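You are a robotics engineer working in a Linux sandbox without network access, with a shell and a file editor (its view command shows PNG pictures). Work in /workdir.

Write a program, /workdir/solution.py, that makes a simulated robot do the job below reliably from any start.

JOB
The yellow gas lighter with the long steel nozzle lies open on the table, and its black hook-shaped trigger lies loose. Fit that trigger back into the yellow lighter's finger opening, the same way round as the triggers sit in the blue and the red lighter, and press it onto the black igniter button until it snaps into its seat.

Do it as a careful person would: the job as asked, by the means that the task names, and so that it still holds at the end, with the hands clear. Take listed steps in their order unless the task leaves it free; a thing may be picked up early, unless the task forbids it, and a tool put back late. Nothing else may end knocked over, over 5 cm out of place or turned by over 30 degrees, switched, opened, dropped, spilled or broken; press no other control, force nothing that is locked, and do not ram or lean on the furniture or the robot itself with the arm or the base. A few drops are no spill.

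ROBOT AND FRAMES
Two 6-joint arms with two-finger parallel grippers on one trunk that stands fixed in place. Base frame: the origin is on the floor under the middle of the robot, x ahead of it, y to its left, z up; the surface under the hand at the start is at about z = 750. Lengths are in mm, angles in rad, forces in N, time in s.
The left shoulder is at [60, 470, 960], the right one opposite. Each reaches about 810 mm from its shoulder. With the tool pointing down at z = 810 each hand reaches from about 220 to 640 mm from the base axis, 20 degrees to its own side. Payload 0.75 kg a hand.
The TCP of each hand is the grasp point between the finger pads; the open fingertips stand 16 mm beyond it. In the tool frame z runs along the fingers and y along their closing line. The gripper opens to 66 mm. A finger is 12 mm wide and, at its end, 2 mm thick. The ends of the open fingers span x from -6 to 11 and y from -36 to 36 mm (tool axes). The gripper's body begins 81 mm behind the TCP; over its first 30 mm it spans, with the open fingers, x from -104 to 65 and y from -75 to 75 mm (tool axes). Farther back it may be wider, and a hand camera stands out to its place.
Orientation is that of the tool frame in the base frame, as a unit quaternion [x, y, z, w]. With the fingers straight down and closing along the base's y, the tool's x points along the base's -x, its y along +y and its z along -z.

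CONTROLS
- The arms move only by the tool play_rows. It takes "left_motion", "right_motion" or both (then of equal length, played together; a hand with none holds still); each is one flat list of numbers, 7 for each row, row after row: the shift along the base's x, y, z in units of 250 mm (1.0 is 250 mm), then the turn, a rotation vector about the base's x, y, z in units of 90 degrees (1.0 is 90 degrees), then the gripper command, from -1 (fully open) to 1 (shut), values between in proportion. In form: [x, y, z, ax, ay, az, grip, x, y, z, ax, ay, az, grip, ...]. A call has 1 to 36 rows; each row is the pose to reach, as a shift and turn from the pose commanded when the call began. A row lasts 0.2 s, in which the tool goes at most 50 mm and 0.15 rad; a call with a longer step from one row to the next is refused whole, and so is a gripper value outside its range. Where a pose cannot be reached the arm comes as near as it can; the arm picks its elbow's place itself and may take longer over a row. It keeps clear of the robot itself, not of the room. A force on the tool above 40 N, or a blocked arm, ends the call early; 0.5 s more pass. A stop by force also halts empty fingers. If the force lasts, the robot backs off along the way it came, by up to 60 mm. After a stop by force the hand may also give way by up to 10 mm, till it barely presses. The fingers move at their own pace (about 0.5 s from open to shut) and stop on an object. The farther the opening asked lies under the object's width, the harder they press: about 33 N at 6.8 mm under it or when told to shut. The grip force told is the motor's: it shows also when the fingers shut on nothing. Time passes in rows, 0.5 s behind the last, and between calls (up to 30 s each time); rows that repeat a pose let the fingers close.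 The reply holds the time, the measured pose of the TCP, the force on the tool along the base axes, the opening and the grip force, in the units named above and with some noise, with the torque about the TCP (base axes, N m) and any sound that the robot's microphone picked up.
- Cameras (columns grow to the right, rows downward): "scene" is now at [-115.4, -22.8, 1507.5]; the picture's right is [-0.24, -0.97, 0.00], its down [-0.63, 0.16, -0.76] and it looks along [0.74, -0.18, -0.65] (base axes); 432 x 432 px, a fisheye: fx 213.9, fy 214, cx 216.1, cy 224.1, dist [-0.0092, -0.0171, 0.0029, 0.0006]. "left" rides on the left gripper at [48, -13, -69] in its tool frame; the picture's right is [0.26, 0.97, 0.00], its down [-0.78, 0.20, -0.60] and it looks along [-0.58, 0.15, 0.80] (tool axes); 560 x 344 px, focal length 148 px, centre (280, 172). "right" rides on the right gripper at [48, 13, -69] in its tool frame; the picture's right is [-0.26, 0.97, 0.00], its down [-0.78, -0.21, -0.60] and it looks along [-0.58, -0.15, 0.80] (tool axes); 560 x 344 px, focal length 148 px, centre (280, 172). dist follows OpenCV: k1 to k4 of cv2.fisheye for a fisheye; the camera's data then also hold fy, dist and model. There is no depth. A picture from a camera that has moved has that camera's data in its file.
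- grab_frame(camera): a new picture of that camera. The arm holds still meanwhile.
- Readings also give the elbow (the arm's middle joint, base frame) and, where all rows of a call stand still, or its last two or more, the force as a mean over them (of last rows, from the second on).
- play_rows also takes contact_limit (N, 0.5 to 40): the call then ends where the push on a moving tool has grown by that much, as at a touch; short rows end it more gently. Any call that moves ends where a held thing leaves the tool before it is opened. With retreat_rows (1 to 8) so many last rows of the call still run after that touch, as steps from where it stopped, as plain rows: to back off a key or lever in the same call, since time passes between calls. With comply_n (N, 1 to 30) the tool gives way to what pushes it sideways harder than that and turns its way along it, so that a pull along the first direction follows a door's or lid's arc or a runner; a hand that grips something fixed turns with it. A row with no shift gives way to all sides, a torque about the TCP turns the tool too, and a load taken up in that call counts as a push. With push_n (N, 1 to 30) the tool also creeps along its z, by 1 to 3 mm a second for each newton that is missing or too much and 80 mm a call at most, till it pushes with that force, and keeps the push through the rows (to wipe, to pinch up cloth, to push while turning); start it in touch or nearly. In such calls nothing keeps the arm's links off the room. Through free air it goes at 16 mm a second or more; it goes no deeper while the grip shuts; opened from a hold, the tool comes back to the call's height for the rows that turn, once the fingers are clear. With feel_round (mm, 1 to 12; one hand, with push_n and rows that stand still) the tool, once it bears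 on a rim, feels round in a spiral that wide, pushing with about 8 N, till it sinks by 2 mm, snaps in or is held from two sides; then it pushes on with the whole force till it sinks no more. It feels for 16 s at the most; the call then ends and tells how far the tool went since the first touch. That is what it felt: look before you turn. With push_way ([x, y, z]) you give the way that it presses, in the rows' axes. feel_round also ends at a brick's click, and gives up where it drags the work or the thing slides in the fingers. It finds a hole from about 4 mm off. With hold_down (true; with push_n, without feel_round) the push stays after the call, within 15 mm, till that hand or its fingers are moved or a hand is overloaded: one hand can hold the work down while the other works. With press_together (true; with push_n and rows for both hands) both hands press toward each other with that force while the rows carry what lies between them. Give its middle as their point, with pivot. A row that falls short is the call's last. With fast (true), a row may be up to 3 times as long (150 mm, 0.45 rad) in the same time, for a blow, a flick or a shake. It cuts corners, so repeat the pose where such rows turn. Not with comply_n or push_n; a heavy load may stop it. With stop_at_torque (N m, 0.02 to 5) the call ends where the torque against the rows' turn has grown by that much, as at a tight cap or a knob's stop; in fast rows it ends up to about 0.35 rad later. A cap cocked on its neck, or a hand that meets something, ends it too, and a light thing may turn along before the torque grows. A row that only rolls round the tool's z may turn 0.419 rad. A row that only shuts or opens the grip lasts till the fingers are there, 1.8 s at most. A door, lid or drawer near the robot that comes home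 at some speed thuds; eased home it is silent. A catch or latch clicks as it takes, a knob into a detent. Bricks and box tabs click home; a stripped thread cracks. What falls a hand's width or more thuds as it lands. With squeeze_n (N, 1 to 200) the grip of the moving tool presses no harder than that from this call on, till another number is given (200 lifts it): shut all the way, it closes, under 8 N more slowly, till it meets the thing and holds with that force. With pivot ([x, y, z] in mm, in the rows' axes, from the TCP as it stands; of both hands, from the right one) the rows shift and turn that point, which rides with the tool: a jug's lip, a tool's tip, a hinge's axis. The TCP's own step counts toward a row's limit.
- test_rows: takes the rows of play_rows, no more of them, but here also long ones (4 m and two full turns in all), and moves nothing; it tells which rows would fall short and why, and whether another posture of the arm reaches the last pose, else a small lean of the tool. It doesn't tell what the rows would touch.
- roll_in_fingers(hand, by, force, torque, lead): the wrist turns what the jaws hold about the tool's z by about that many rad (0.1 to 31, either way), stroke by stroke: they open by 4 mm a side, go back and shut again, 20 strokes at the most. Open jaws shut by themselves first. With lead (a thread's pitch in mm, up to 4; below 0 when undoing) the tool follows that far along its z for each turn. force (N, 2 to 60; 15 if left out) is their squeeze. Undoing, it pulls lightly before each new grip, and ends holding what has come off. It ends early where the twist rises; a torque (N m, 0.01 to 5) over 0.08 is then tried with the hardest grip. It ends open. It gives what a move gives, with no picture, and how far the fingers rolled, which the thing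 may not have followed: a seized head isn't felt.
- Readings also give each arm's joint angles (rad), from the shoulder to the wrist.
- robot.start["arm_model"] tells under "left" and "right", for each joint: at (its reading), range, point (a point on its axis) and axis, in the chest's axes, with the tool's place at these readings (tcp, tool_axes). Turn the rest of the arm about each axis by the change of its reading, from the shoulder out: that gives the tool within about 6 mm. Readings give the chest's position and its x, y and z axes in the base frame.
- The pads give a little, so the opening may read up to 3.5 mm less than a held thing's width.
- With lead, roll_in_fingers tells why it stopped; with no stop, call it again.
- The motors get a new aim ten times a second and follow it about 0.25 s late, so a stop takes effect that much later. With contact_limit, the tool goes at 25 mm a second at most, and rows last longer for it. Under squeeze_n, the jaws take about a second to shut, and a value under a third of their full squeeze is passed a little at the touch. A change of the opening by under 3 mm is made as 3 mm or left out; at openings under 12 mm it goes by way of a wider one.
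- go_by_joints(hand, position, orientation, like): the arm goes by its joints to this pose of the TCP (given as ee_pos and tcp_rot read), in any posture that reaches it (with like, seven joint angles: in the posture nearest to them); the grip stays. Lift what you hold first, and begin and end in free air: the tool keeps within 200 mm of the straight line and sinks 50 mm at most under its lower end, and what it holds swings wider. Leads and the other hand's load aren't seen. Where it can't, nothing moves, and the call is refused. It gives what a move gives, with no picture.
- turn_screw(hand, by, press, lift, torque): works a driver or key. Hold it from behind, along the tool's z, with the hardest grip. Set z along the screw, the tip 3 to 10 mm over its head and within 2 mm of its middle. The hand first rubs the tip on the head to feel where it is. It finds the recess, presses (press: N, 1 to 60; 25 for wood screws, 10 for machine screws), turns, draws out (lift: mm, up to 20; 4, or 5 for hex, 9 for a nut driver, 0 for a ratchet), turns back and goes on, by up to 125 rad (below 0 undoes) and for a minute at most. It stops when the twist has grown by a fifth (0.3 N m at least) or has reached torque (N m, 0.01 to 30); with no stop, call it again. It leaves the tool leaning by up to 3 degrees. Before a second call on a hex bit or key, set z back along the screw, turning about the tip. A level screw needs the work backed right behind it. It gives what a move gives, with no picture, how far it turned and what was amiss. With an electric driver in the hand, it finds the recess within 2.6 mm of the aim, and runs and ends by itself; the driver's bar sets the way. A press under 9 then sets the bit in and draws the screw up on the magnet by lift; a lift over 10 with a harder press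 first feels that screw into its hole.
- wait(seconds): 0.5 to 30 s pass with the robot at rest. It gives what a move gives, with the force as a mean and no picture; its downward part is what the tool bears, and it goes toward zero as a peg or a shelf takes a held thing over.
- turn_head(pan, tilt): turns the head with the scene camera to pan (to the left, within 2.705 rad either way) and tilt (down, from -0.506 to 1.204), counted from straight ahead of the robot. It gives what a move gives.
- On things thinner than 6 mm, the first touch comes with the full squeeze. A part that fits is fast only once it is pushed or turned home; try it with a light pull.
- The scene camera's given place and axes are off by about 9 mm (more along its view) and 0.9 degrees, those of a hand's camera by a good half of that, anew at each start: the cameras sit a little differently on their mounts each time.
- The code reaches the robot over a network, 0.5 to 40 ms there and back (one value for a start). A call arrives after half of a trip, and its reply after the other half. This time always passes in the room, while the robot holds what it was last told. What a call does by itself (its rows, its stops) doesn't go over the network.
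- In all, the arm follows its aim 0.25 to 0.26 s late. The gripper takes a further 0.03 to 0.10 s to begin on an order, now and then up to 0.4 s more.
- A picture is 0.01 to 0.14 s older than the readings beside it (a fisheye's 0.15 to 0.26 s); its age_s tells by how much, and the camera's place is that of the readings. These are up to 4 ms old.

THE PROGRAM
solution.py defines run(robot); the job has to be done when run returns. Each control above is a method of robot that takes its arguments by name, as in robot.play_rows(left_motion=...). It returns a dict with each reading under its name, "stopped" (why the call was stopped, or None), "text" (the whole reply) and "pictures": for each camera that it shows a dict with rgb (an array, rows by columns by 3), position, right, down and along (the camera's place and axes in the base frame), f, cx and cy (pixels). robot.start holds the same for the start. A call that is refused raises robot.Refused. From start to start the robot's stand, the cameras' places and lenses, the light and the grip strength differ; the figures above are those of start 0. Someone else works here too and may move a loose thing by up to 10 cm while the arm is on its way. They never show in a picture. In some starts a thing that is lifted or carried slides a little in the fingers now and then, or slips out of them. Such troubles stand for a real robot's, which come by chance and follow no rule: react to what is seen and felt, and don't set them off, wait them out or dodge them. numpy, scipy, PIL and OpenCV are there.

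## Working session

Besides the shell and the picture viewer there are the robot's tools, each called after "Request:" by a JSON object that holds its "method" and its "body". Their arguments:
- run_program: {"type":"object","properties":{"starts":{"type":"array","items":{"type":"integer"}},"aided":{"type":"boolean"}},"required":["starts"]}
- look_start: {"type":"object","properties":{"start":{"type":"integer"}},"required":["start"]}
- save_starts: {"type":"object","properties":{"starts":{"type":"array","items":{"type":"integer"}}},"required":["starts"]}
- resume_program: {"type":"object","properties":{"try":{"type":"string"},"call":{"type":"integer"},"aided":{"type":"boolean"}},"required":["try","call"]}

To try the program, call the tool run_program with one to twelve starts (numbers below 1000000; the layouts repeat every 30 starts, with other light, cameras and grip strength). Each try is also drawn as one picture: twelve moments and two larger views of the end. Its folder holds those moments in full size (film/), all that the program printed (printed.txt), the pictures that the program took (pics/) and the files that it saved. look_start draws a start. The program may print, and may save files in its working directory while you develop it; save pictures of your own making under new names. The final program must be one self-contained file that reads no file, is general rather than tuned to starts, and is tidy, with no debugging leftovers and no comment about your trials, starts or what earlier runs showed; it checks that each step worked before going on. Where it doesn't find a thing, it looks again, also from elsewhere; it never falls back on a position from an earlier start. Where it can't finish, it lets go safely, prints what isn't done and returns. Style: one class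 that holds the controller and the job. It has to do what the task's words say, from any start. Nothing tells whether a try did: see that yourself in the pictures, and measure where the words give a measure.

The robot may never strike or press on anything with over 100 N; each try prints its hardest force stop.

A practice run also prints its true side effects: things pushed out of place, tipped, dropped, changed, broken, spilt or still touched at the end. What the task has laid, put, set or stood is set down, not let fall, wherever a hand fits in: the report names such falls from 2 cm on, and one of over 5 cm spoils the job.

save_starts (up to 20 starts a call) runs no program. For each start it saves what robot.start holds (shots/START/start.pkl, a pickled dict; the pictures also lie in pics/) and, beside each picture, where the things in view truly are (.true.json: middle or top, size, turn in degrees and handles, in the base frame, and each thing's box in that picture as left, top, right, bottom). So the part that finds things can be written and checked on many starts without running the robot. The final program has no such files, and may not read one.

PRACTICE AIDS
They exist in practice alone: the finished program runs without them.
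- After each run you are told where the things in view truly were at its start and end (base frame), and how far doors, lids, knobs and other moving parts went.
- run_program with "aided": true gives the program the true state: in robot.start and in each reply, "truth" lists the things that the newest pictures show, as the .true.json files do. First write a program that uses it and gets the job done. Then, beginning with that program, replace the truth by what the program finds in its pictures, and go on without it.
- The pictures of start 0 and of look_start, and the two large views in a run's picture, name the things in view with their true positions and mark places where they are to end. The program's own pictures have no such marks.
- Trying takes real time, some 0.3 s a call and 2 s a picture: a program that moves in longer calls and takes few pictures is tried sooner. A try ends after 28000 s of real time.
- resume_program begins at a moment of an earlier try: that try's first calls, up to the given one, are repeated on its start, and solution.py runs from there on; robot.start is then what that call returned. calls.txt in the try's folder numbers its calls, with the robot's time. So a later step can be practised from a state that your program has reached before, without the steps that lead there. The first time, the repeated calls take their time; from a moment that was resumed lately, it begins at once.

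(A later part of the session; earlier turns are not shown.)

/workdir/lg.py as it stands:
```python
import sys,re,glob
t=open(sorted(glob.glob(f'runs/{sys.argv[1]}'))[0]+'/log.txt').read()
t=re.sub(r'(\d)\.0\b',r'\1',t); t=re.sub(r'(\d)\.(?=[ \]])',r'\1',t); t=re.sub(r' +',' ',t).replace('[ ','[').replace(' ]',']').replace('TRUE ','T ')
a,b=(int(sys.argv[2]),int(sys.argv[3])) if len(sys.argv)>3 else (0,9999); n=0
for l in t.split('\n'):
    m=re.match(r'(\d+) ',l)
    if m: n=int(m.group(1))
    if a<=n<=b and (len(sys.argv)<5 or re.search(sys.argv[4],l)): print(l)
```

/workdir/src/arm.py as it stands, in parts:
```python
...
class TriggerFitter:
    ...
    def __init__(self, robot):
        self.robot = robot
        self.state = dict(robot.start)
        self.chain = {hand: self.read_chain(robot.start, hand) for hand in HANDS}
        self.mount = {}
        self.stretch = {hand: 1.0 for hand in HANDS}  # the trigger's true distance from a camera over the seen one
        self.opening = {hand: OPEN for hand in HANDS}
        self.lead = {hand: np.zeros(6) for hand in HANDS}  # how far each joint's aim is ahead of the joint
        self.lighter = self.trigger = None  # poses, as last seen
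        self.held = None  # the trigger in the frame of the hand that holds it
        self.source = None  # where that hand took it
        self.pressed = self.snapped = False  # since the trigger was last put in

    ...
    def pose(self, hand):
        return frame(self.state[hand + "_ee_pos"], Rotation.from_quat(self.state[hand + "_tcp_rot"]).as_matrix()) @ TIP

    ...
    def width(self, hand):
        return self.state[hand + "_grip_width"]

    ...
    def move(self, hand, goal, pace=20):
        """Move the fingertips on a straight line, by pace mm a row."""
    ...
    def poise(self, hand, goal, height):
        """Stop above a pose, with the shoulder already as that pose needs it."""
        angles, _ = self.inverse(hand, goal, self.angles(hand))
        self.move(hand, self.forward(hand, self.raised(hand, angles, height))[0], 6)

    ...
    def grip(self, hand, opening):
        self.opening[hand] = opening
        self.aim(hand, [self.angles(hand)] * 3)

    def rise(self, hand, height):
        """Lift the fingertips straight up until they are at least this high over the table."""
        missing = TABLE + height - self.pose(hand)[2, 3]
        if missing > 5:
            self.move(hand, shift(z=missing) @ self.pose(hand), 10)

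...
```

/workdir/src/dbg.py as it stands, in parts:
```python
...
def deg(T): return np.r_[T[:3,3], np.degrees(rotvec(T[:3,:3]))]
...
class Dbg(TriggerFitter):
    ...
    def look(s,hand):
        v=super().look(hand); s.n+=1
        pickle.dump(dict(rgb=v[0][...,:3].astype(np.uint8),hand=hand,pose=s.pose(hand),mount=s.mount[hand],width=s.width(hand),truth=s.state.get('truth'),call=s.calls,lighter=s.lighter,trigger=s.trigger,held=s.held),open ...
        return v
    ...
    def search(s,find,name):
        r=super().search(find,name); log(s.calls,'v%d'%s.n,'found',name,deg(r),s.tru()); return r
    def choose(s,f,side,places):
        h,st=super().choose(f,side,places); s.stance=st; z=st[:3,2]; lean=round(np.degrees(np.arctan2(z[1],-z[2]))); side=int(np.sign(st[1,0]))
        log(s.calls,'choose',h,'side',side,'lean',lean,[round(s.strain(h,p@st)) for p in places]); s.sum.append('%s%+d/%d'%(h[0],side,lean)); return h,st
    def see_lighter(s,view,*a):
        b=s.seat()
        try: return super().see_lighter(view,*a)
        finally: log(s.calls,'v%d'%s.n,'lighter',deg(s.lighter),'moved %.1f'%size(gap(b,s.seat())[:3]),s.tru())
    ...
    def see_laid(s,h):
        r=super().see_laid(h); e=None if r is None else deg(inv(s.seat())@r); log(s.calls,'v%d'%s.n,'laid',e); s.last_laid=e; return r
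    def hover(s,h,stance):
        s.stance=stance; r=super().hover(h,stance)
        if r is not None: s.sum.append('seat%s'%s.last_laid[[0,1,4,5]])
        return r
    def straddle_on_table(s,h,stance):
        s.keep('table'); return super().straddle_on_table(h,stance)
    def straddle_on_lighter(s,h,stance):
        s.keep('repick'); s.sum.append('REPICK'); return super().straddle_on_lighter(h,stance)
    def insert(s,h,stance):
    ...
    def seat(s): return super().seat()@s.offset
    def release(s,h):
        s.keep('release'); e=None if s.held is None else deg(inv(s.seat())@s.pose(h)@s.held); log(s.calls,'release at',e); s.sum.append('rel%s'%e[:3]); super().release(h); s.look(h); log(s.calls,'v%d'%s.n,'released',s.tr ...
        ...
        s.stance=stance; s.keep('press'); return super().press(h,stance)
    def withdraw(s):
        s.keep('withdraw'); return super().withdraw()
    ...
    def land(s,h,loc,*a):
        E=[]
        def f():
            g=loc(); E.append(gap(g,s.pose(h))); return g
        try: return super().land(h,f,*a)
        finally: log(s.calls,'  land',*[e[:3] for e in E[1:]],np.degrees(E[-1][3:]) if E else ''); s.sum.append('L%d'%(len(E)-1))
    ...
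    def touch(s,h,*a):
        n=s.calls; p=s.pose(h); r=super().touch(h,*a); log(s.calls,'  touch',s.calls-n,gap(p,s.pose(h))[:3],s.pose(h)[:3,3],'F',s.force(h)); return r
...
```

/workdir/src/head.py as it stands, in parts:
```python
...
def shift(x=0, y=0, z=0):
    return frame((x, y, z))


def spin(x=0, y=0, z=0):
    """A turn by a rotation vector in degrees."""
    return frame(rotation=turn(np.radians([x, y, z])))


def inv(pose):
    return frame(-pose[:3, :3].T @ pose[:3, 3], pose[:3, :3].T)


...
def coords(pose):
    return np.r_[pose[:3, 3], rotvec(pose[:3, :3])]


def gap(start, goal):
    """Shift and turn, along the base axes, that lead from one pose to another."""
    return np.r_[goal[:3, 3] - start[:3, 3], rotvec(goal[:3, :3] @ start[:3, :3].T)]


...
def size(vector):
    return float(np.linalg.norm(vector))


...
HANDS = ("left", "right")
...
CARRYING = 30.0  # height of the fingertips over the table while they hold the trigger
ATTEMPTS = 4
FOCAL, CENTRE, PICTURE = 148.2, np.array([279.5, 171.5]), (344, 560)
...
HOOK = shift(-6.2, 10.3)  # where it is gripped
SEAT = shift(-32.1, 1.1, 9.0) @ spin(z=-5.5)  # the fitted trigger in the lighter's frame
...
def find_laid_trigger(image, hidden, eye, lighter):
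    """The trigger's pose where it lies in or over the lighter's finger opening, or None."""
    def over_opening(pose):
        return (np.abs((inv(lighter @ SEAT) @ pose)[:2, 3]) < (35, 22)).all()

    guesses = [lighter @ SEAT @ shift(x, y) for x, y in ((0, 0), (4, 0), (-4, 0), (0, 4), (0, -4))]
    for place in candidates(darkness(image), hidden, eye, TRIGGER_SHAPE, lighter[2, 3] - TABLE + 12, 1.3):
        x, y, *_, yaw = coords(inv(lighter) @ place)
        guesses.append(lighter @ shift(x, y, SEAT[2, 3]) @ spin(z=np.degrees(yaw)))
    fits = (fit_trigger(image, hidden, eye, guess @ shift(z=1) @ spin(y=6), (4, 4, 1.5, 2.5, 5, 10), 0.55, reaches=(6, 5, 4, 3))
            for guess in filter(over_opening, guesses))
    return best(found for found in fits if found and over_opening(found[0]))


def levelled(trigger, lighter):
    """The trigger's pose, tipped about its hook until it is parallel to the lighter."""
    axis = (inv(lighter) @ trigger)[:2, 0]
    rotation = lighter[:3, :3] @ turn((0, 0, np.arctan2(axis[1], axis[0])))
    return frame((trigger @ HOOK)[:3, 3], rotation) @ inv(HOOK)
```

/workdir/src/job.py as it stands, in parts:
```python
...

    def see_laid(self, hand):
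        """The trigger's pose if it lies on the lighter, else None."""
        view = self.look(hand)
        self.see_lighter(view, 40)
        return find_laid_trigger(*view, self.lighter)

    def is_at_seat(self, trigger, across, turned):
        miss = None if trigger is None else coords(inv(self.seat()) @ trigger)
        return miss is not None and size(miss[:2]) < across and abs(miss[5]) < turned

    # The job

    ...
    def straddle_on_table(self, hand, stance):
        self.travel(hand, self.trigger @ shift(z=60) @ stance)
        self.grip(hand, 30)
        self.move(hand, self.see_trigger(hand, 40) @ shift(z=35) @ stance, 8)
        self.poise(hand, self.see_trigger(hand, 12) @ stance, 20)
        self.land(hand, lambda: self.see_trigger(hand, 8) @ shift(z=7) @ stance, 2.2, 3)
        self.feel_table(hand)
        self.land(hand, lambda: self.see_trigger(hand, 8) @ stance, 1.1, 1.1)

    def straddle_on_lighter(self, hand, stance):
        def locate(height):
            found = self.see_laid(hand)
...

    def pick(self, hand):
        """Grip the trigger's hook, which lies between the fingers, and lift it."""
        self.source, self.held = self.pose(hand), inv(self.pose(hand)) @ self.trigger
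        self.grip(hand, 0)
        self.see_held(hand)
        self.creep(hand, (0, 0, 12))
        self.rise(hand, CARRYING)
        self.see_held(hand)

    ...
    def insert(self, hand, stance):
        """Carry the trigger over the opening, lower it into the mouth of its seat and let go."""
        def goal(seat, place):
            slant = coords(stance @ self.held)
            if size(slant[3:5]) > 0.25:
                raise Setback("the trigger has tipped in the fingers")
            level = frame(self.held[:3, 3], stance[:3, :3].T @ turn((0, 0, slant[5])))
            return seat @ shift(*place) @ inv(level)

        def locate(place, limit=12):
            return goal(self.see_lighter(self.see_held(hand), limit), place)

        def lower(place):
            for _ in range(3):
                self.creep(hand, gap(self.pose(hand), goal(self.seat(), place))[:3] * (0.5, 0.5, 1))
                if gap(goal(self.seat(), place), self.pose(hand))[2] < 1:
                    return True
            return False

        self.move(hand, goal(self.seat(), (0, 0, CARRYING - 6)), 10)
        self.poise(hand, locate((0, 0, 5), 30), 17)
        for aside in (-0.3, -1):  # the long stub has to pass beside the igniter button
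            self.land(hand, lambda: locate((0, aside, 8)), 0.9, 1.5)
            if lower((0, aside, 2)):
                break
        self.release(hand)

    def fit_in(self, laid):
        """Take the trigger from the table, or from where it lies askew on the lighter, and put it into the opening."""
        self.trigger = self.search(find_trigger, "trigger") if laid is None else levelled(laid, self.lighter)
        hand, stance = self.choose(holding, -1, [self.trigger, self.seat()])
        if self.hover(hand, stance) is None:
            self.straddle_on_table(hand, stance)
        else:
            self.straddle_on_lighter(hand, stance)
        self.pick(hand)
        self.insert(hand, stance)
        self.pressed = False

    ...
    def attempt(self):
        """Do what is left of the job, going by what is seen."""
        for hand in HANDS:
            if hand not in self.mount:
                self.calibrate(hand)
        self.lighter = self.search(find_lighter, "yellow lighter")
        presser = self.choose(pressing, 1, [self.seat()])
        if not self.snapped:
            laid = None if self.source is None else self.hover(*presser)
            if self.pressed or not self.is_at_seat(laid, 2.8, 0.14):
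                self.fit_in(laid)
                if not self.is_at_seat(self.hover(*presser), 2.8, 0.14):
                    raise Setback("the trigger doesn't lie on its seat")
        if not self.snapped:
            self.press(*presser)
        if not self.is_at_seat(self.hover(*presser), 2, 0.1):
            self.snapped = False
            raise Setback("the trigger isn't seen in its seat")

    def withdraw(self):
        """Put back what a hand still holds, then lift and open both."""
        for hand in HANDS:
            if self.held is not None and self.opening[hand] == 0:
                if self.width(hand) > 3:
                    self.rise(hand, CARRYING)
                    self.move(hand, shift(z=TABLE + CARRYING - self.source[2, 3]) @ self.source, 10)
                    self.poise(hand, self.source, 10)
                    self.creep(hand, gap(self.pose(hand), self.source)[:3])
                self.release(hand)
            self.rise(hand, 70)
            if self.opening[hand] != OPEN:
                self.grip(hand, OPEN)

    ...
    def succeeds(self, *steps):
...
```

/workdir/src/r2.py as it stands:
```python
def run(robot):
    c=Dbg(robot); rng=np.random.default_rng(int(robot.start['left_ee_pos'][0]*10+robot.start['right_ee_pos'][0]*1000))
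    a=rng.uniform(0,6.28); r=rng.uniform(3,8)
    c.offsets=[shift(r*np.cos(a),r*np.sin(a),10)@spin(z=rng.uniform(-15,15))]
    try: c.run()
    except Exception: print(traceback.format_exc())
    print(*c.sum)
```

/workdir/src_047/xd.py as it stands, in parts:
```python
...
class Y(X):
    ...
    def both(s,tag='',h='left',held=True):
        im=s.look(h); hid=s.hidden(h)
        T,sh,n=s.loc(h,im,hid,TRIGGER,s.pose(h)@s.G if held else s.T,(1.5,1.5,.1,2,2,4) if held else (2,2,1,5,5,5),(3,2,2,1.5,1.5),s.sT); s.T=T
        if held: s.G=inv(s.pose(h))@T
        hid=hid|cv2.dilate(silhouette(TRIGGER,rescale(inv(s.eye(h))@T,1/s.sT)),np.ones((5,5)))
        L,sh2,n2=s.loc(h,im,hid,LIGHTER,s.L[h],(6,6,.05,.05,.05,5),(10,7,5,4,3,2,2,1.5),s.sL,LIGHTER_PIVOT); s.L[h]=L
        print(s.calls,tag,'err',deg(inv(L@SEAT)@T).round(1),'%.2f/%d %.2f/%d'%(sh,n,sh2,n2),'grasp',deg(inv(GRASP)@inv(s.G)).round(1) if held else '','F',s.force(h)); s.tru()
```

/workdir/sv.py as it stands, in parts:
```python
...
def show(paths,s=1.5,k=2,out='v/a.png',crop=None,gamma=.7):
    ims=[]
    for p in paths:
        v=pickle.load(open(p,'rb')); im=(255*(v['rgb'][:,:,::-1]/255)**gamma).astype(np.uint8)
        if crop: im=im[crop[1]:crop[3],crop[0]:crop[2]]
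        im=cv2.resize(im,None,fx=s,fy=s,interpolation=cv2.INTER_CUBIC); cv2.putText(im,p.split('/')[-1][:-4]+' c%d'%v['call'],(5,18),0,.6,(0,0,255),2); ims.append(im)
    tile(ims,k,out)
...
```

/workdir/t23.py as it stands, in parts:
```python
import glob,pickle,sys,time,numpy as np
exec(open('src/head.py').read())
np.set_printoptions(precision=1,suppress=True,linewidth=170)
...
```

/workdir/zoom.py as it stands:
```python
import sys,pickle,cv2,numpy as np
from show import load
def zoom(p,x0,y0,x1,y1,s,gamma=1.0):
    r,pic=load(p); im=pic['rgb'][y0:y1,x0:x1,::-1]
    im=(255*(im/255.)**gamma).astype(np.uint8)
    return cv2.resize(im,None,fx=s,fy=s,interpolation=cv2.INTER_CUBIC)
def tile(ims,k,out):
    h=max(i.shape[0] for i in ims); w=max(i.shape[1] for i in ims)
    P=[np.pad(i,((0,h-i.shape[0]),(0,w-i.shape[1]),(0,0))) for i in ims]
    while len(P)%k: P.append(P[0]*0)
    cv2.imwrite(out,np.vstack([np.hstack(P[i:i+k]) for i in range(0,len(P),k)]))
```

Request:
{"method": "run_program", "body": {"starts": [22,23,24,12], "aided": true}}

```text
start 22: the program ran to its end; ended at 271 s after 173 calls; force stops 0; side effects: none; picture: runs/057_start22/film.png
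truly, at the start (base frame, mm): lighter trigger middle [435.0, -37.0, 754.0], turned -90.0 degrees; ignition wire middle [355.0, 58.0, 761.0]; gas hose middle [348.0, 55.0, 756.0]; gas lighter middle [381.0, 55.0, 757.0], turned 0.0 degrees; yellow lighter gas lever middle [316.0, 51.0, 761.0], slid to -0.0 (shut 0.0, open 4.0); yellow lighter flame lever middle [307.0, 38.0, 759.0], turned to 0.0 degrees (shut -14.0, open 14.0); small screwdriver middle [625.0, -57.0, 758.0], turned 51.0 degrees; lighter cover middle [575.0, -293.0, 764.0], turned 3.0 degrees; lighter trigger middle [598.0, -289.0, 759.0], turned -90.0 degrees; gas lighter middle [631.0, -290.0, 757.0], turned 3.0 degrees; lighter cover middle [598.0, 134.0, 755.0], turned 58.0 degrees; lighter cover middle [585.0, -367.0, 764.0], turned -4.0 degrees; lighter collar middle [647.0, -296.0, 759.0], turned 5.0 degrees; tape roll middle [622.0, 295.0, 763.0], turned -70.0 degrees; lighter trigger middle [608.0, -365.0, 759.0], turned -90.0 degrees; gas lighter middle [641.0, -370.0, 757.0], turned -4.0 degrees
truly, at the end (base frame, mm): yellow lighter igniter button middle [323.0, 65.0, 759.0], slid to -0.0 (shut 0.0, open 4.0); lighter cover middle [575.0, -293.0, 764.0], turned 3.0 degrees; yellow lighter gas lever middle [312.0, 54.0, 761.0], slid to -0.0 (shut 0.0, open 4.0); lighter trigger middle [347.0, 63.0, 756.0], turned -92.0 degrees; ignition wire middle [351.0, 62.0, 755.0]; gas lighter middle [377.0, 63.0, 757.0], turned 4.0 degrees; gas hose middle [344.0, 58.0, 754.0]; lighter cover middle [585.0, -367.0, 764.0], turned -4.0 degrees; yellow lighter flame lever middle [304.0, 40.0, 759.0], turned to 0.0 degrees (shut -14.0, open 14.0); gas lighter middle [631.0, -290.0, 757.0],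 turned 3.0 degrees; pliers middle [548.0, 512.0, 758.0], turned -22.0 degrees; gas lighter middle [641.0, -370.0, 757.0], turned -4.0 degrees; tape roll middle [622.0, 295.0, 763.0], turned -70.0 degrees; candle snuffer middle [536.0, -567.0, 766.0], turned -78.0 degrees; lighter cover middle [598.0, 134.0, 755.0], turned 58.0 degrees; small screwdriver middle [625.0, -57.0, 758.0], turned 51.0 degrees
truly, parts that move: yellow lighter gas lever slides from 0 (shut) to 4 (open) mm: -0 at the start, -0 to -0 on the way, -0 at the end; yellow lighter flame lever turns from -14 (shut) to 14 (open) degrees: 0 at the start, 0 to 0 on the way, 0 at the end; yellow lighter igniter button slides from 0 (shut) to 4 (open) mm: -0 at the start, -0 to -0 on the way, -0 at the end; tweezer arm turns from 0 (shut) to 4 (open) degrees: -0 at the start, -0 to -0 on the way, -0 at the end
Setback: the trigger doesn't lie on its seat
Setback: the trigger doesn't lie on its seat
Setback: the left hand doesn't come to rest where it should
Setback: the left hand doesn't come to rest where it should
Not done: the trigger hasn't snapped into its seat.
l+1/0 r-1/15 L1 L3 L3 rel[ 0.7 -1.1 -2.2] [-34. 4. 4.] yaw -4 tilt 15 seat[-3.4  2.2  9.1  1.5] l+1/0 seat[-3.6  1.9  7.4  2.2] l-1/0 seat[-3.5  1.8 11.2  0.7] REPICK L1 L2 L1 rel[ 0.7 -0.3  2.9] [-31. 6. 2.] yaw 12 tilt 25 seat[ 0.1  3.5 -3.6 20.4] l+1/0 seat[ 0.1  3.2 -0.2 19.4] l-1/0 seat[-0.   4.4 -5.1 20.4] REPICK L1 L8 l+1/0 seat[ 0.1  3.  -1.3 14.3] l-1/0 seat[ 0.2  3.1 -1.4 14.3] REPICK L1 L8

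start 23: the program ran to its end; ended at 333 s after 174 calls; force stops 0; side effects: none; picture: runs/057_start23/film.png
truly, at the start (base frame, mm): yellow lighter igniter button middle [327.0, 11.0, 759.0], slid to -0.0 (shut 0.0, open 4.0); lighter cover middle [575.0, -343.0, 764.0], turned 3.0 degrees; ignition wire middle [355.0, 8.0, 761.0]; gas hose middle [348.0, 5.0, 756.0]; gas lighter middle [631.0, -340.0, 757.0], turned 3.0 degrees; lighter trigger middle [598.0, -339.0, 759.0], turned -90.0 degrees; gas lighter middle [381.0, 5.0, 757.0], turned 0.0 degrees; yellow lighter gas lever middle [316.0, 1.0, 761.0], slid to -0.0 (shut 0.0, open 4.0); lighter cover middle [585.0, -417.0, 764.0], turned -4.0 degrees; lighter trigger middle [435.0, -87.0, 754.0], turned -90.0 degrees; small screwdriver middle [625.0, -107.0, 758.0], turned 51.0 degrees; lighter collar middle [646.0, -346.0, 759.0], turned 5.0 degrees; lighter trigger middle [608.0, -415.0, 759.0], turned -90.0 degrees; gas lighter middle [641.0, -420.0, 757.0], turned -4.0 degrees; lighter cover middle [598.0, 84.0, 755.0], turned 58.0 degrees; tape roll middle [622.0, 245.0, 763.0], turned -70.0 degrees
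truly, at the end (base frame, mm): yellow lighter igniter button middle [327.0, 12.0, 759.0], slid to -0.0 (shut 0.0, open 4.0); tweezers middle [555.0, 376.0, 754.0], turned -8.0 degrees; lighter cover middle [575.0, -343.0, 764.0], turned 3.0 degrees; pliers middle [548.0, 462.0, 758.0], turned -22.0 degrees; lighter cover middle [585.0, -417.0, 764.0], turned -4.0 degrees; gas lighter middle [631.0, -340.0, 757.0], turned 3.0 degrees; lighter trigger middle [351.0, 8.0, 762.0], turned -123.0 degrees; yellow lighter flame lever middle [307.0, -11.0, 759.0], turned to 0.0 degrees (shut -14.0, open 14.0); yellow lighter gas lever middle [316.0, 2.0, 761.0], slid to -0.0 (shut 0.0, open 4.0); ignition wire middle [355.0, 8.0, 758.0]; gas lighter middle [641.0, -420.0, 757.0], turned -4.0 degrees; gas hose middle [348.0, 5.0, 756.0]; gas lighter middle [381.0, 5.0, 757.0], turned -1.0 degrees; tape roll middle [622.0, 245.0, 763.0], turned -70.0 degrees; small screwdriver middle [625.0, -107.0, 758.0], turned 51.0 degrees; lighter cover middle [598.0, 84.0, 755.0], turned 58.0 degrees
truly, parts that move: yellow lighter igniter button slides from 0 (shut) to 4 (open) mm: -0 at the start, -0 to -0 on the way, -0 at the end; yellow lighter gas lever slides from 0 (shut) to 4 (open) mm: -0 at the start, -0 to -0 on the way, -0 at the end; yellow lighter flame lever turns from -14 (shut) to 14 (open) degrees: 0 at the start, 0 to 0 on the way, 0 at the end; tweezer arm turns from 0 (shut) to 4 (open) degrees: -0 at the start, -0 to -0 on the way, -0 at the end
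Setback: the trigger doesn't lie on its seat
Setback: the trigger has tipped in the fingers
Setback: the trigger no longer lies on the lighter
Setback: the trigger no longer lies on the lighter
Not done: the trigger hasn't snapped into its seat.
r+1/0 r-1/5 L2 L4 L3 rel[-0.   1.1  2.2] [-27. 4. 2.] yaw -15 tilt 12 seat[ 3.8  3.9 12.2 -9.5] l+1/0 seat[ 3.3  3.6 15.5 -7.7] l-1/0 seat[ 3.4  2.9  8.7 -8.9] REPICK L1 L1 L3 rel[ 0.4 -0.1  5.9] [-30. 2.5 5. ] yaw -21 tilt 11 r+1/0 seat[  0.3   0.7   6.2 -15.6] l-1/0 seat[  0.5   0.9   5.6 -13.9] REPICK L0 r+1/0 seat[  0.1   0.6   6.1 -15.7] l-1/0 seat[  0.5   0.8   6.3 -13.8] REPICK L0

start 24: the program ran to its end; ended at 228 s after 150 calls; force stops 0; side effects: none; picture: runs/057_start24/film.png
truly, at the start (base frame, mm): ignition wire middle [355.0, 108.0, 761.0]; gas hose middle [348.0, 105.0, 756.0]; yellow lighter gas lever middle [316.0, 101.0, 761.0], slid to -0.0 (shut 0.0, open 4.0); gas lighter middle [381.0, 105.0, 757.0], turned 0.0 degrees; yellow lighter flame lever middle [307.0, 88.0, 759.0], turned to 0.0 degrees (shut -14.0, open 14.0); lighter trigger middle [435.0, 13.0, 754.0], turned -90.0 degrees; lighter cover middle [598.0, 184.0, 755.0], turned 58.0 degrees; lighter cover middle [575.0, -243.0, 764.0], turned 3.0 degrees; small screwdriver middle [625.0, -7.0, 758.0], turned 51.0 degrees; gas lighter middle [631.0, -240.0, 757.0], turned 3.0 degrees; tape roll middle [622.0, 345.0, 763.0], turned -70.0 degrees; lighter trigger middle [598.0, -239.0, 759.0], turned -90.0 degrees; lighter cover middle [585.0, -317.0, 764.0], turned -4.0 degrees; lace mat middle [650.0, 100.0, 750.0], its own corners [[526.0, 273.0, 750.0], [526.0, -73.0, 750.0], [774.0, -74.0, 750.0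], [774.0, 273.0, 750.0]], 100% lying open; tweezers middle [555.0, 476.0, 754.0], turned -8.0 degrees; gas lighter middle [642.0, -320.0, 757.0], turned -4.0 degrees
truly, at the end (base frame, mm): yellow lighter igniter button middle [324.0, 130.0, 759.0], slid to -0.0 (shut 0.0, open 4.0); yellow lighter gas lever middle [314.0, 119.0, 761.0], slid to -0.0 (shut 0.0, open 4.0); lighter trigger middle [357.0, 128.0, 758.0], turned -118.0 degrees; ignition wire middle [352.0, 128.0, 756.0]; gas lighter middle [379.0, 129.0, 757.0], turned 6.0 degrees; gas hose middle [346.0, 124.0, 755.0]; yellow lighter flame lever middle [306.0, 105.0, 759.0], turned to 0.0 degrees (shut -14.0, open 14.0); lighter cover middle [585.0, -317.0, 764.0], turned -4.0 degrees; lighter cover middle [575.0, -243.0, 764.0], turned 3.0 degrees; tweezers middle [555.0, 476.0, 754.0], turned -8.0 degrees; gas lighter middle [642.0, -320.0, 757.0], turned -4.0 degrees; gas lighter middle [631.0, -240.0, 757.0], turned 3.0 degrees; tape roll middle [622.0, 345.0, 763.0], turned -70.0 degrees; candle snuffer middle [536.0, -517.0, 766.0], turned -78.0 degrees; lighter cover middle [598.0, 184.0, 755.0], turned 58.0 degrees; pliers middle [548.0, 562.0, 758.0], turned -22.0 degrees
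truly, parts that move: yellow lighter gas lever slides from 0 (shut) to 4 (open) mm: -0 at the start, -0 to -0 on the way, -0 at the end; yellow lighter flame lever turns from -14 (shut) to 14 (open) degrees: 0 at the start, 0 to 0 on the way, 0 at the end; yellow lighter igniter button slides from 0 (shut) to 4 (open) mm: -0 at the start, -0 to -0 on the way, -0 at the end
Setback: the trigger doesn't lie on its seat
Setback: the trigger isn't held as it should be
Setback: row 1 steps farther than a row can; nothing moved
Setback: the lighter is no longer where it was
Not done: the trigger hasn't snapped into its seat.
l+1/0 l-1/-5 L1 L1 L4 rel[0.5 0.5 1.3] [-26. 4. 2.] yaw -2 tilt 9 seat[4.2 3.6 4.3 5.1] l+1/0 seat[4.2 3.4 4.7 4.8] l-1/0 seat[4.3 2.6 5.8 3.9] REPICK L3 L1 rel[4.  2.2 3.4] [-23. 3. 1.] yaw -7 tilt 8 l+1/0 seat[ 8.1  3.  11.6  0.8] l-1/0 seat[ 7.9  2.1  4.  -0.9] REPICK L1 L7 l+1/0 seat[  7.7   1.1  -6.5 -13. ] l-1/0 seat[  8.    0.6  -8.8 -11.5] REPICK L2 L2

start 12: the program ran to its end; ended at 169 s after 123 calls; force stops 1, the hardest at 40 N; side effects: none; picture: runs/057_start12/film.png
truly, at the start (base frame, mm): lighter trigger middle [385.0, 13.0, 754.0], turned -90.0 degrees; yellow lighter flame lever middle [257.0, 88.0, 759.0], turned to 0.0 degrees (shut -14.0, open 14.0); yellow lighter gas lever middle [266.0, 101.0, 761.0], slid to -0.0 (shut 0.0, open 4.0); gas lighter middle [331.0, 105.0, 757.0], turned 0.0 degrees; ignition wire middle [305.0, 108.0, 761.0]; gas hose middle [298.0, 105.0, 756.0]; small screwdriver middle [575.0, -7.0, 758.0], turned 51.0 degrees; lighter cover middle [548.0, 185.0, 755.0], turned 58.0 degrees; lighter cover middle [525.0, -243.0, 764.0], turned 3.0 degrees; tape roll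 middle [572.0, 345.0, 763.0], turned -70.0 degrees; lighter trigger middle [548.0, -239.0, 759.0], turned -90.0 degrees; gas lighter middle [581.0, -240.0, 757.0], turned 3.0 degrees; lace mat middle [600.0, 100.0, 750.0], its own corners [[476.0, 273.0, 750.0], [476.0, -73.0, 750.0], [724.0, -73.0, 750.0], [724.0, 273.0, 750.0]], 100% lying open; lighter collar middle [640.0, -16.0, 759.0], turned -174.0 degrees; tweezers middle [505.0, 476.0, 754.0], turned -8.0 degrees; tweezer arm middle [500.0, 481.0, 754.0], turned to -0.0 degrees (shut 0.0, open 4.0)
truly, at the end (base frame, mm): yellow lighter igniter button middle [277.0, 112.0, 759.0], slid to -0.0 (shut 0.0, open 4.0); lighter trigger middle [300.0, 107.0, 759.0], turned -108.0 degrees; ignition wire middle [304.0, 107.0, 757.0]; gas hose middle [297.0, 105.0, 756.0]; yellow lighter gas lever middle [266.0, 102.0, 761.0], slid to -0.0 (shut 0.0, open 4.0); gas lighter middle [331.0, 105.0, 757.0], turned 0.0 degrees; lighter cover middle [535.0, -316.0, 764.0], turned -4.0 degrees; yellow lighter flame lever middle [256.0, 89.0, 759.0], turned to 0.0 degrees (shut -14.0, open 14.0); lighter cover middle [525.0, -243.0, 764.0], turned 3.0 degrees; gas lighter middle [592.0, -320.0, 757.0], turned -4.0 degrees; gas lighter middle [581.0, -240.0, 757.0], turned 3.0 degrees; tape roll middle [572.0, 345.0, 763.0], turned -70.0 degrees; candle snuffer middle [486.0, -516.0, 766.0], turned -78.0 degrees; lighter cover middle [548.0, 185.0, 755.0], turned 58.0 degrees; pliers middle [498.0, 563.0, 758.0], turned -22.0 degrees; lighter collar middle [597.0, -246.0, 759.0], turned 6.0 degrees
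truly, parts that move: yellow lighter flame lever turns from -14 (shut) to 14 (open) degrees: 0 at the start, 0 to 0 on the way, 0 at the end; yellow lighter gas lever slides from 0 (shut) to 4 (open) mm: -0 at the start, -0 to -0 on the way, -0 at the end; tweezer arm turns from 0 (shut) to 4 (open) degrees: -0 at the start, -0 to -0 on the way, -0 at the end; yellow lighter igniter button slides from 0 (shut) to 4 (open) mm: -0 at the start, -0 to -0 on the way, -0 at the end
Setback: the trigger doesn't lie on its seat
Setback: the left arm was stopped in row 3 (left hand): the force on t
The trigger has snapped into its seat.
l+1/0 l-1/0 L1 L1 L3 rel[ 0.4 -0.6  2.8] [-31. 0. 4.] yaw 9 tilt 11 seat[-0.2 -0.8  9.4 15.9] l+1/0 seat[ 0.1 -1.5 -1.8 13.9] l-1/0 seat[-0.2 -0.8  7.7 14.5] REPICK L1 L1 L2 rel[-0.1 -0.6  2.3] [-31. 1. 2.] yaw -8 tilt 4 seat[ 0.  -0.2  5.9 -0.9] L3 snap@111 seat[-0.1  0.2  4.  -0.5]
```

```bash
cd /workdir; for s in 22 23 24; do echo == $s; python3 lg.py 057_start$s 0 999 | awk '/KEPT repick/{n++} n==1' | grep -E 'laid|held|land|release|Setb' | grep -v KEPT | cut -c1-135 | head -24; done
```

```text
== 22
66 v25 laid [-3.4 2 2.7 -6 11 0.7]
68 v26 laid [-3.4 2 2.5 -7.3 10.3 0.3]
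70 v27 laid [-3.3 1.7 3.8 -3.8 9.9 0.5]
72 v28 laid [-3.3 1.8 3.8 -2.7 9.7 0.6]
72 land [0.1 0.2 -1.4] [1.6 0.9 -0.1]
73 v29 laid [-3.2 1.8 4 -2.7 9.7 0.6]
75 v30 laid [-3.3 1.7 4 -2.9 9.1 0.2]
77 v31 laid [-3.3 1.6 4.2 -2.9 9 0.2]
77 land [0.7 -1.2 2.1] [0.1 0.4 -0.3] [0.7 0.1 0.3]
79 v32 held [0.5 1.5 -1 6.3 -1.8 3.3] w 11.9 seat [-3.8 1.2 5 -5.7 2.2 -3]
82 v33 held [0.5 1.7 -1 8.8 -3.1 3.6] w 11.9 seat [-2.7 -1.2 25.5 -7 4.6 -3.2]
84 v34 held [0.6 1.7 -0.8 9.1 -4.2 2.7] w 11.9 seat [2 0.4 24.3 -9.2 4 1.2]
86 v35 held [0.7 1.6 -0.6 9.3 -5.1 2.8] w 11.9 seat [-2.5 1.8 18.9 -5.8 6 -0.2]
88 v36 held [0.8 1.5 -0.5 8.9 -6.1 2.6] w 11.9 seat [-0.1 -1.3 8.1 -8.9 6 0.4]
88 land [-0 -0.8 0.6] [0.3 0.3 0.5]
89 release at [0.7 -0.3 2.9 -9.5 5.4 0.4]
92 v37 released T rel [-31 6 2] yaw 12 tilt 25 [748, 771] L [383, 55] 0
97 v38 laid [0.1 3.5 -0.9 -6.8 -3.6 20.4]
Setback: the trigger doesn't lie on its seat
103 v40 laid [0.1 3.2 -1.7 -8.5 -0.2 19.4]
107 v41 laid [-0 4.4 -0.2 -17.2 -5.1 20.4]
== 23
88 v33 laid [3.3 2.9 2.8 -4.8 9.4 -8.7]
90 v34 laid [3.4 2.7 3.5 -5.5 7.7 -9]
92 v35 laid [3.4 2.7 3.2 -4.2 7.3 -9]
94 v36 laid [3.4 2.6 3.8 -2.8 6.7 -8.8]
94 land [1.1 1 0.6] [1.4 0.3 -0.4]
95 v37 laid [3.4 2.6 3.4 -3.6 7.5 -8.9]
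97 v38 laid [3.4 2.5 3.8 -2.2 7.3 -8.8]
97 land [0 -0.6 1] [0.3 0.1 0.1]
99 v39 held [0.7 1.3 -0.2 10.1 -1.7 5.5] w 11.6 seat [2.4 1.3 4.1 -10 2.9 -14.3]
102 v40 held [0.6 1.8 -0.6 12.8 -2.6 5.9] w 11.6 seat [4.7 0.4 29 -11.7 4.2 -14.7]
104 v41 held [0.7 1.8 -0.5 12.4 -3.3 5.4] w 11.6 seat [-0.8 0.5 21.9 -12.6 2.7 0.6]
106 v42 held [0.7 1.7 -0.5 12.4 -3.6 5.5] w 11.6 seat [-1.7 1.7 17.4 -9 3 -0.3]
108 v43 held [0.8 1.7 -0.4 12.6 -3.9 5.2] w 11.6 seat [0.1 1.6 5.5 -11.3 3.9 0.4]
110 v44 held [0.8 1.7 -0.4 12.8 -4.3 5.1] w 11.5 seat [0.8 -2.1 11.2 -12.7 4.3 0.3]
112 v45 held [0.7 1.7 -0.4 12.9 -4.3 5.3] w 11.5 seat [2.3 -2.3 11.6 -12.9 3.5 -0.1]
114 v46 held [0.9 2.1 -0.7 17 -4.8 5.6] w 11.5 seat [-1.3 0.9 5.5 -16.3 4.8 -0.6]
114 land [0.5 2.5 -1.6] [0.8 -2.2 3] [2.3 -2.2 3.3] [0.7 -0.1 -0.1]
Setback: the trigger has tipped in the fingers
118 release at [0.4 -0.1 5.9 -14.9 5 -14]
121 v47 released T rel [-30 2.5 5] yaw -21 tilt 11 [755, 769] L [381, 5] -1
130 v49 laid [0.3 0.7 2.8 -7.1 6.2 -15.6]
137 v50 laid [0.5 0.9 3.9 -7.7 5.6 -13.9]
== 24
63 v24 laid [4.2 2.6 0.7 -7.1 5.1 3.7]
65 v25 laid [4.2 2.5 1.1 -6.3 6.8 4.1]
67 v26 laid [4.5 1.6 4.4 -1.6 3 3.6]
69 v27 laid [4.7 1.7 4.2 -2.8 3.9 3.8]
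71 v28 laid [4.6 2 2.8 -4.6 5.3 3.7]
73 v29 laid [4.4 2.3 1.6 -5.4 6.8 4.1]
73 land [0.1 -1.8 1.4] [1.3 -1.7 3.7] [-0.7 -0.8 1.5] [1 1 -0.5]
74 v30 laid [4.6 1.5 4.9 -1.8 2.6 3.6]
76 v31 laid [4.6 1.5 5 -2.2 2.9 3.6]
76 land [0.1 0.3 0.2] [0.1 0.2 -0.1]
Setback: the trigger isn't held as it should be
78 release at [4 2.2 3.4 -0.1 0.2 3.6]
81 v33 released T rel [-23 3 1] yaw -7 tilt 8 [751, 764] L [381, 105] 0
88 v35 laid [8.1 3 -2.6 2.2 11.6 0.8]
92 v36 laid [7.9 2.1 0.5 -6.2 4 -0.9]
```

```bash
cd /workdir; grep -h stretch runs/04[67]_*/log.txt runs/05[67]_*/log.txt | awk '{printf "%s ",$3}'; echo; for s in 12 22 23 24; do python3 lg.py 057_start$s 0 999 'held|rel \[-3' | awk '/held/{h=$0; getline; if ($0 ~ /lighter/) {sub(/.*seat/,"",h); sub(/.*T rel/,"",$0); print h, "|", $0}}' | cut -c1-80 | sed -n '2p;4p'; done; rm -f v/a.png; cat t14.py | head -20
```

```text
1.006 1.031 0.989 1.036 0.991 0.998 1.033 1.023 1.004 1.020 1.015 0.991 0.993 1.032 1.021 1.021 1.027 1.035 1.018 1.011 1.013 1.018 
 [-1.8 1.7 17 2.7 0.6 -0.6] |  [-36 1 30] yaw 7 tilt 6 [781, 793] L [331, 105] 0
 [1.1 -0.2 8 1.6 1.1 -0.4] |  [-32 -1 21] yaw 8 tilt 2 [773, 783] L [331, 105] 0
 [-0.5 -1.2 22.1 -4.3 0.5 0.7] |  [-36 6 34] yaw -2 tilt 5 [786, 796] L [381, 55
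 [-0.9 0.5 9 -1.3 1.6 -0.2] |  [-36 7 20] yaw -2 tilt 3 [772, 782] L [381, 55] 0
 [0.1 1.6 5.5 -11.3 3.9 0.4] |  [-30.1 4.5 6] yaw -6 tilt 13 [755, 770] L [381, 
 [-3.6 2.8 15.7 8.2 3.9 -0.5] |  [-32 6 28] yaw -5 tilt 6 [779, 792] L [381, 105
import pickle,glob,sys,cv2,numpy as np
import solution as S
from solution import *
from zoom import tile
def draw(im,items,crop,s):
    o=cv2.resize((255*(im[crop[1]:crop[3],crop[0]:crop[2],2::-1]/255)**.6).astype(np.uint8),None,fx=s,fy=s,interpolation=cv2.INTER_CUBIC)
    for model,P,hid in items:
        i,px,n=outline(model,P,hid)
        if len(i)==0: continue
        off,sl=find_edges(im,px,n,model['colour'][i],2); good=(sl>4)&(np.abs(off)<.7)
        for p,g in zip(px,good): cv2.circle(o,tuple(np.round(((p-crop[:2])+.5)*s-.5).astype(int)),2,(0,255,0) if g else (0,0,255),-1)
    return o
if __name__=='__main__':
    ims=[]
    for n in sys.argv[2:]:
        v=pickle.load(open(glob.glob(f'runs/{sys.argv[1]}*/view_{int(n):03d}*')[0],'rb')); im=channels(v['rgb']); hid=finger_mask(v['mount'],v['width'])
        P,sh,c=fit(im,hid,TRIGGER,inv(v['mount'])@v['held'],(1.5,1.5,.2,4,1,4),(4,3,3,2,2,1.5,1.5),pivot=shift(-6.3,8,1)); print(n,round(sh,2),c,deg(inv(v['held'])@v['mount']@P),v['width'])
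        ims.append(draw(im,[(TRIGGER,P,hid)],(220,95,340,175),6.5))
    tile(ims,2,'v/a.png')
```

```bash
cd /workdir; python3 lg.py 057_start24 92 150 | grep -v KEPT | grep -v ' laid' | cut -c1-150 | awk 'NR%2==0 || /land|Setb|choose/' | head -30; python3 lg.py 057_start23 137 146 | cut -c1-150; rm -f v/a.png; python3 - <<'EOF'
import glob,sv
sv.show([glob.glob(f'runs/057_start{s}/view_{n:03d}*')[0] for s,n in ((23,50),(23,51),(22,41),(22,45))],2.6,2,crop=(170,90,390,240))
EOF
```

```text
94 v37 lighter [383 116.5 749.8 -0.1 2.7 5.7] moved 0.5 T rel [-23 3 1] yaw -7 tilt 8 [751, 764] L [381, 105] 0
98 v39 lighter [383.6 115.8 749.7 0.5 2.7 5.8] moved 0.2 T rel [-23 3 1] yaw -7 tilt 8 [751, 764] L [381, 105] 0
100 land [0.1 -0.5 1.2] [0.8 -0.1 -0]
103 v42 lighter [385 115.8 748.4 -1.4 3.9 5.9] moved 1.2 T rel [-22 3 0] yaw -7 tilt 10 [750, 765] L [381, 105] 0
107 v44 lighter [382.9 117.4 749.8 -4.6 4.9 6.3] moved 1.2 T rel [-21 3 -1] yaw -11 tilt 11 [750, 765] L [379, 109] 0
111 v46 lighter [382 128.8 749.6 0.1 2.9 7.8] moved 5.7 T rel [-21.9 2.8 0] yaw -9 tilt 12 [748, 767] L [379, 118] 2
115 v48 lighter [381.3 136.1 749.8 0.4 2.7 10.2] moved 2.7 T rel [-22.9 1.6 1] yaw -19 tilt 13 [748, 768] L [378, 126] 4
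115 land [-0.4 -0.8 2.1] [0.2 -1.6 0.2] [0.4 -3.1 2.4] [1.4 -4.8 0.9] [1.9 -6.2 1.5] [0.6 -3.1 -3] [0.3 -4.6 1.8] [1.3 1.1 8.4]
Setback: row 1 steps farther than a row can; nothing moved
118 choose left side 1 lean 0 [0]
122 choose left side -1 lean 0 [0, 0]
129 v52 lighter [378.9 138 749.5 0.2 2.9 10.1] moved 0.4 T rel [-22.9 1.6 1] yaw -19 tilt 13 [748, 768] L [378, 126] 4
133 v54 lighter [380.6 136.2 750.3 0.1 2.5 10.2] moved 0.6 T rel [-22.9 1.6 1] yaw -19 tilt 13 [748, 768] L [378, 126] 4
137 v56 lighter [380.9 136.3 749.7 0.2 3 10.4] moved 0.2 T rel [-22.9 1.6 1] yaw -19 tilt 13 [748, 768] L [378, 126] 4
137 land [0.3 -2.5 1.7] [-0.5 -0.5 0.8] [1.2 1.3 0.2]
138 v57 lighter [381.3 135.9 751.1 0.3 3.1 10.3] moved 1.6 T rel [-22.9 1.6 1] yaw -19 tilt 13 [748, 768] L [378, 126] 4
142 v59 lighter [381.2 134.9 750 -5.3 4.5 9.9] moved 1.3 T rel [-21.8 3.5 0] yaw -14 tilt 15 [748, 768] L [378, 126] 4
144 land [-0.5 0.7 1.7] [0.9 -1.6 2] [0.8 1.9 -4.1]
Setback: the lighter is no longer where it was
Not done: the trigger hasn't snapped into its seat.

137 v50 lighter [384 12.6 750.8 1.4 0.4 1.2] moved 10.1 T rel [-30 2.5 5] yaw -21 tilt 11 [755, 769] L [381, 5] -1
137 v50 laid [0.5 0.9 3.9 -7.7 5.6 -13.9]
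KEPT repick after call 137
139 v51 lighter [383.9 13.1 750.8 1.7 0.5 1.4] moved 0.3 T rel [-30 2.5 5] yaw -21 tilt 11 [755, 769] L [381, 5] -1
139 v51 laid [0.5 0.8 4 -7.7 5.6 -13.6]
141 v52 lighter [384.3 12.3 750.1 1.3 0.6 1.5] moved 1.1 T rel [-30 2.5 5] yaw -21 tilt 11 [755, 769] L [381, 5] -1
141 v52 laid [0.5 0.7 4.4 -8.9 5.2 -13.9]
143 v53 lighter [384.7 11.8 750.8 1.2 0.3 1.3] moved 0.7 T rel [-30 2.5 5] yaw -21 tilt 11 [755, 769] L [381, 5] -1
143 v53 laid [0.5 0.5 5 -8 4.2 -14.1]
145 v54 lighter [384.8 11.4 749.2 1 0.8 1.5] moved 1.4 T rel [-30 2.5 5] yaw -21 tilt 11 [755, 769] L [381, 5] -1
145 v54 laid None
145 land [3.1 0.1 0.1]
Setback: the trigger no longer lies on the lighter
KEPT withdraw after call 145
```

View /workdir/v/a.png

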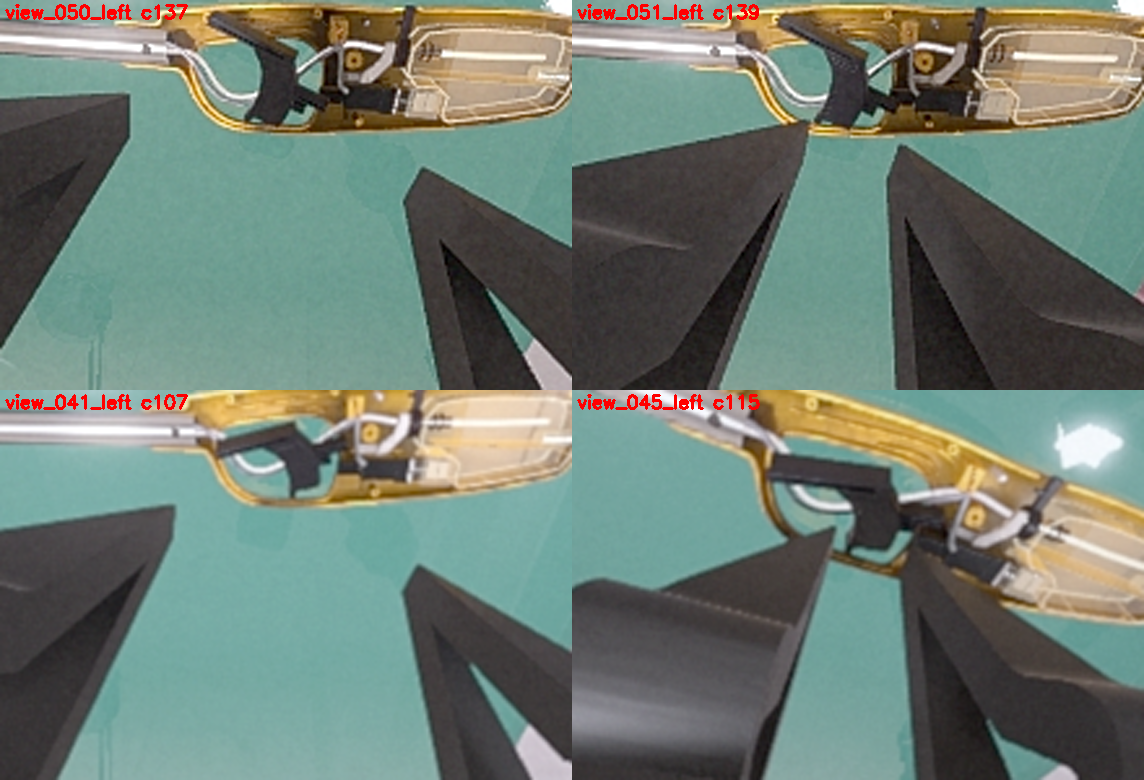

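```bash
cd /workdir; cat > sub.py <<'EOF'
def sub(path, pairs):
    s=open(path).read()
    for a,b in pairs:
        if isinstance(a,tuple):
            assert s.count(a[0])==1,(path,a,s.count(a[0]))
            i=s.index(a[0]); j=s.index(a[1],i) if a[1] else len(s); s=s[:i]+b+s[j:]
        else:
            assert s.count(a)==1,(path,a,s.count(a))
            s=s.replace(a,b)
    open(path,'w').write(s)
EOF
python3 - <<'EOF'
from sub import sub
sub('src/head.py',[('(4, 4, 1.5, 2.5, 5, 10)','(4, 4, 0.4, 2.5, 5, 10)'),
(('def levelled(trigger, lighter):',None),'''def levelled(trigger):
    """A pose in the lighter's frame, laid level about the hook and so high that gripping fingers just clear the rim."""
    x, y, _ = (trigger @ HOOK)[:3, 3]
    return shift(x, y, 10.5) @ spin(z=np.degrees(np.arctan2(trigger[1, 0], trigger[0, 0]))) @ inv(HOOK)


''')])
sub('src/arm.py',[('''        self.source = None  # where that hand took it
''','''        self.home = None  # where it was taken from the table
''')])
sub('src/job.py',[
(('    def see_laid(self, hand):','    # The job'),'''    def see_laid(self, hand):
        """The trigger's pose in the lighter's frame if it lies on the lighter, else None."""
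        view = self.look(hand)
        self.see_lighter(view, 40)
        found = find_laid_trigger(*view, self.lighter)
        return None if found is None else inv(self.lighter) @ found

'''),
('''1.1, 1.1)

''','''1.1, 1.1)
        self.home = self.trigger

'''),
(('    def straddle_on_lighter(','    def pick('),'''    def straddle_on_lighter(self, hand, stance, laid):
        def locate(height):
            self.see_lighter(self.look(hand), 6)
            self.trigger = self.lighter @ levelled(laid)
            return self.trigger @ shift(z=height) @ stance

        self.grip(hand, 20)
        self.move(hand, locate(30), 8)
        self.poise(hand, locate(0), 20)
        self.land(hand, lambda: locate(8), 1.5, 2.5)
        self.land(hand, lambda: locate(0), 1.3, 1.1)

'''),
('''        self.source, self.held = self.pose(hand), inv(self.pose(hand)) @ self.trigger
''','''        self.held = inv(self.pose(hand)) @ self.trigger
'''),
('if size(slant[3:5]) > 0.25:','if size(slant[3:5]) > 0.14:'),
(('        self.trigger = self.search(find_trigger, "trigger") if','        self.pick(hand)'),'''        if laid is None:
            self.trigger = self.search(find_trigger, "trigger")
            hand, stance = self.choose(holding, -1, [self.trigger, self.seat()])
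            self.hover(hand, stance)
            self.straddle_on_table(hand, stance)
        else:
            hand, stance = self.choose(holding, -1, [self.lighter @ levelled(laid), self.seat(), self.home])
            closer = self.hover(hand, stance)
            self.straddle_on_lighter(hand, stance, laid if closer is None else closer)
'''),
('laid = None if self.source is None else','laid = None if self.home is None else'),
('not self.is_at_seat(laid, 2.8, 0.14)','not is_at_seat(laid, 2.8, 0.14)'),
('not self.is_at_seat(self.hover(*presser), 2.8, 0.14)','not is_at_seat(self.hover(*presser), 2.8, 0.14)'),
('not self.is_at_seat(self.hover(*presser), 2, 0.1)','not is_at_seat(self.hover(*presser), 2, 0.1)'),
(('    def withdraw(self):','                self.release(hand)\n            self.rise(hand, 70)'),'''    def put_back(self, hand):
        """Set the held trigger down where it lay on the table."""
        goal = self.home @ inv(self.held)
        self.rise(hand, CARRYING)
        self.move(hand, shift(z=CARRYING - 2) @ goal, 10)
        self.poise(hand, goal, 8)
        self.touch(hand, np.array([0, 0, -1]), gap(goal, self.pose(hand))[2])

    def withdraw(self):
        """Put back what a hand still holds, then lift and open both."""
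        for hand in HANDS:
            if self.held is not None and self.opening[hand] == 0:
                if self.width(hand) > 3:
                    self.succeeds(lambda: self.put_back(hand))
'''),
])
s=open('src/head.py').read()
s=s.replace('def levelled(trigger):','''def is_at_seat(trigger, across, turned):
    """Whether a pose in the lighter's frame, if there is one, lies this near the seat."""
    miss = None if trigger is None else coords(inv(SEAT) @ trigger)
    return miss is not None and size(miss[:2]) < across and abs(miss[5]) < turned


def levelled(trigger):''')
open('src/head.py','w').write(s)
sub('src/dbg.py',[("deg(inv(s.seat())@r)","deg(inv(SEAT)@r)"),("def straddle_on_lighter(s,h,stance):","def straddle_on_lighter(s,h,stance,l):"),("straddle_on_lighter(h,stance)","straddle_on_lighter(h,stance,l)"),
("    def withdraw(s):","    def put_back(s,h):\n        s.sum.append('PUTBACK'); return super().put_back(h)\n    def withdraw(s):")])
sub('src/head.py',[('ATTEMPTS = 4','ATTEMPTS = 5')])
EOF
./mk.sh head.py arm.py job.py dbg.py r2.py
```

```text
(no output)
```

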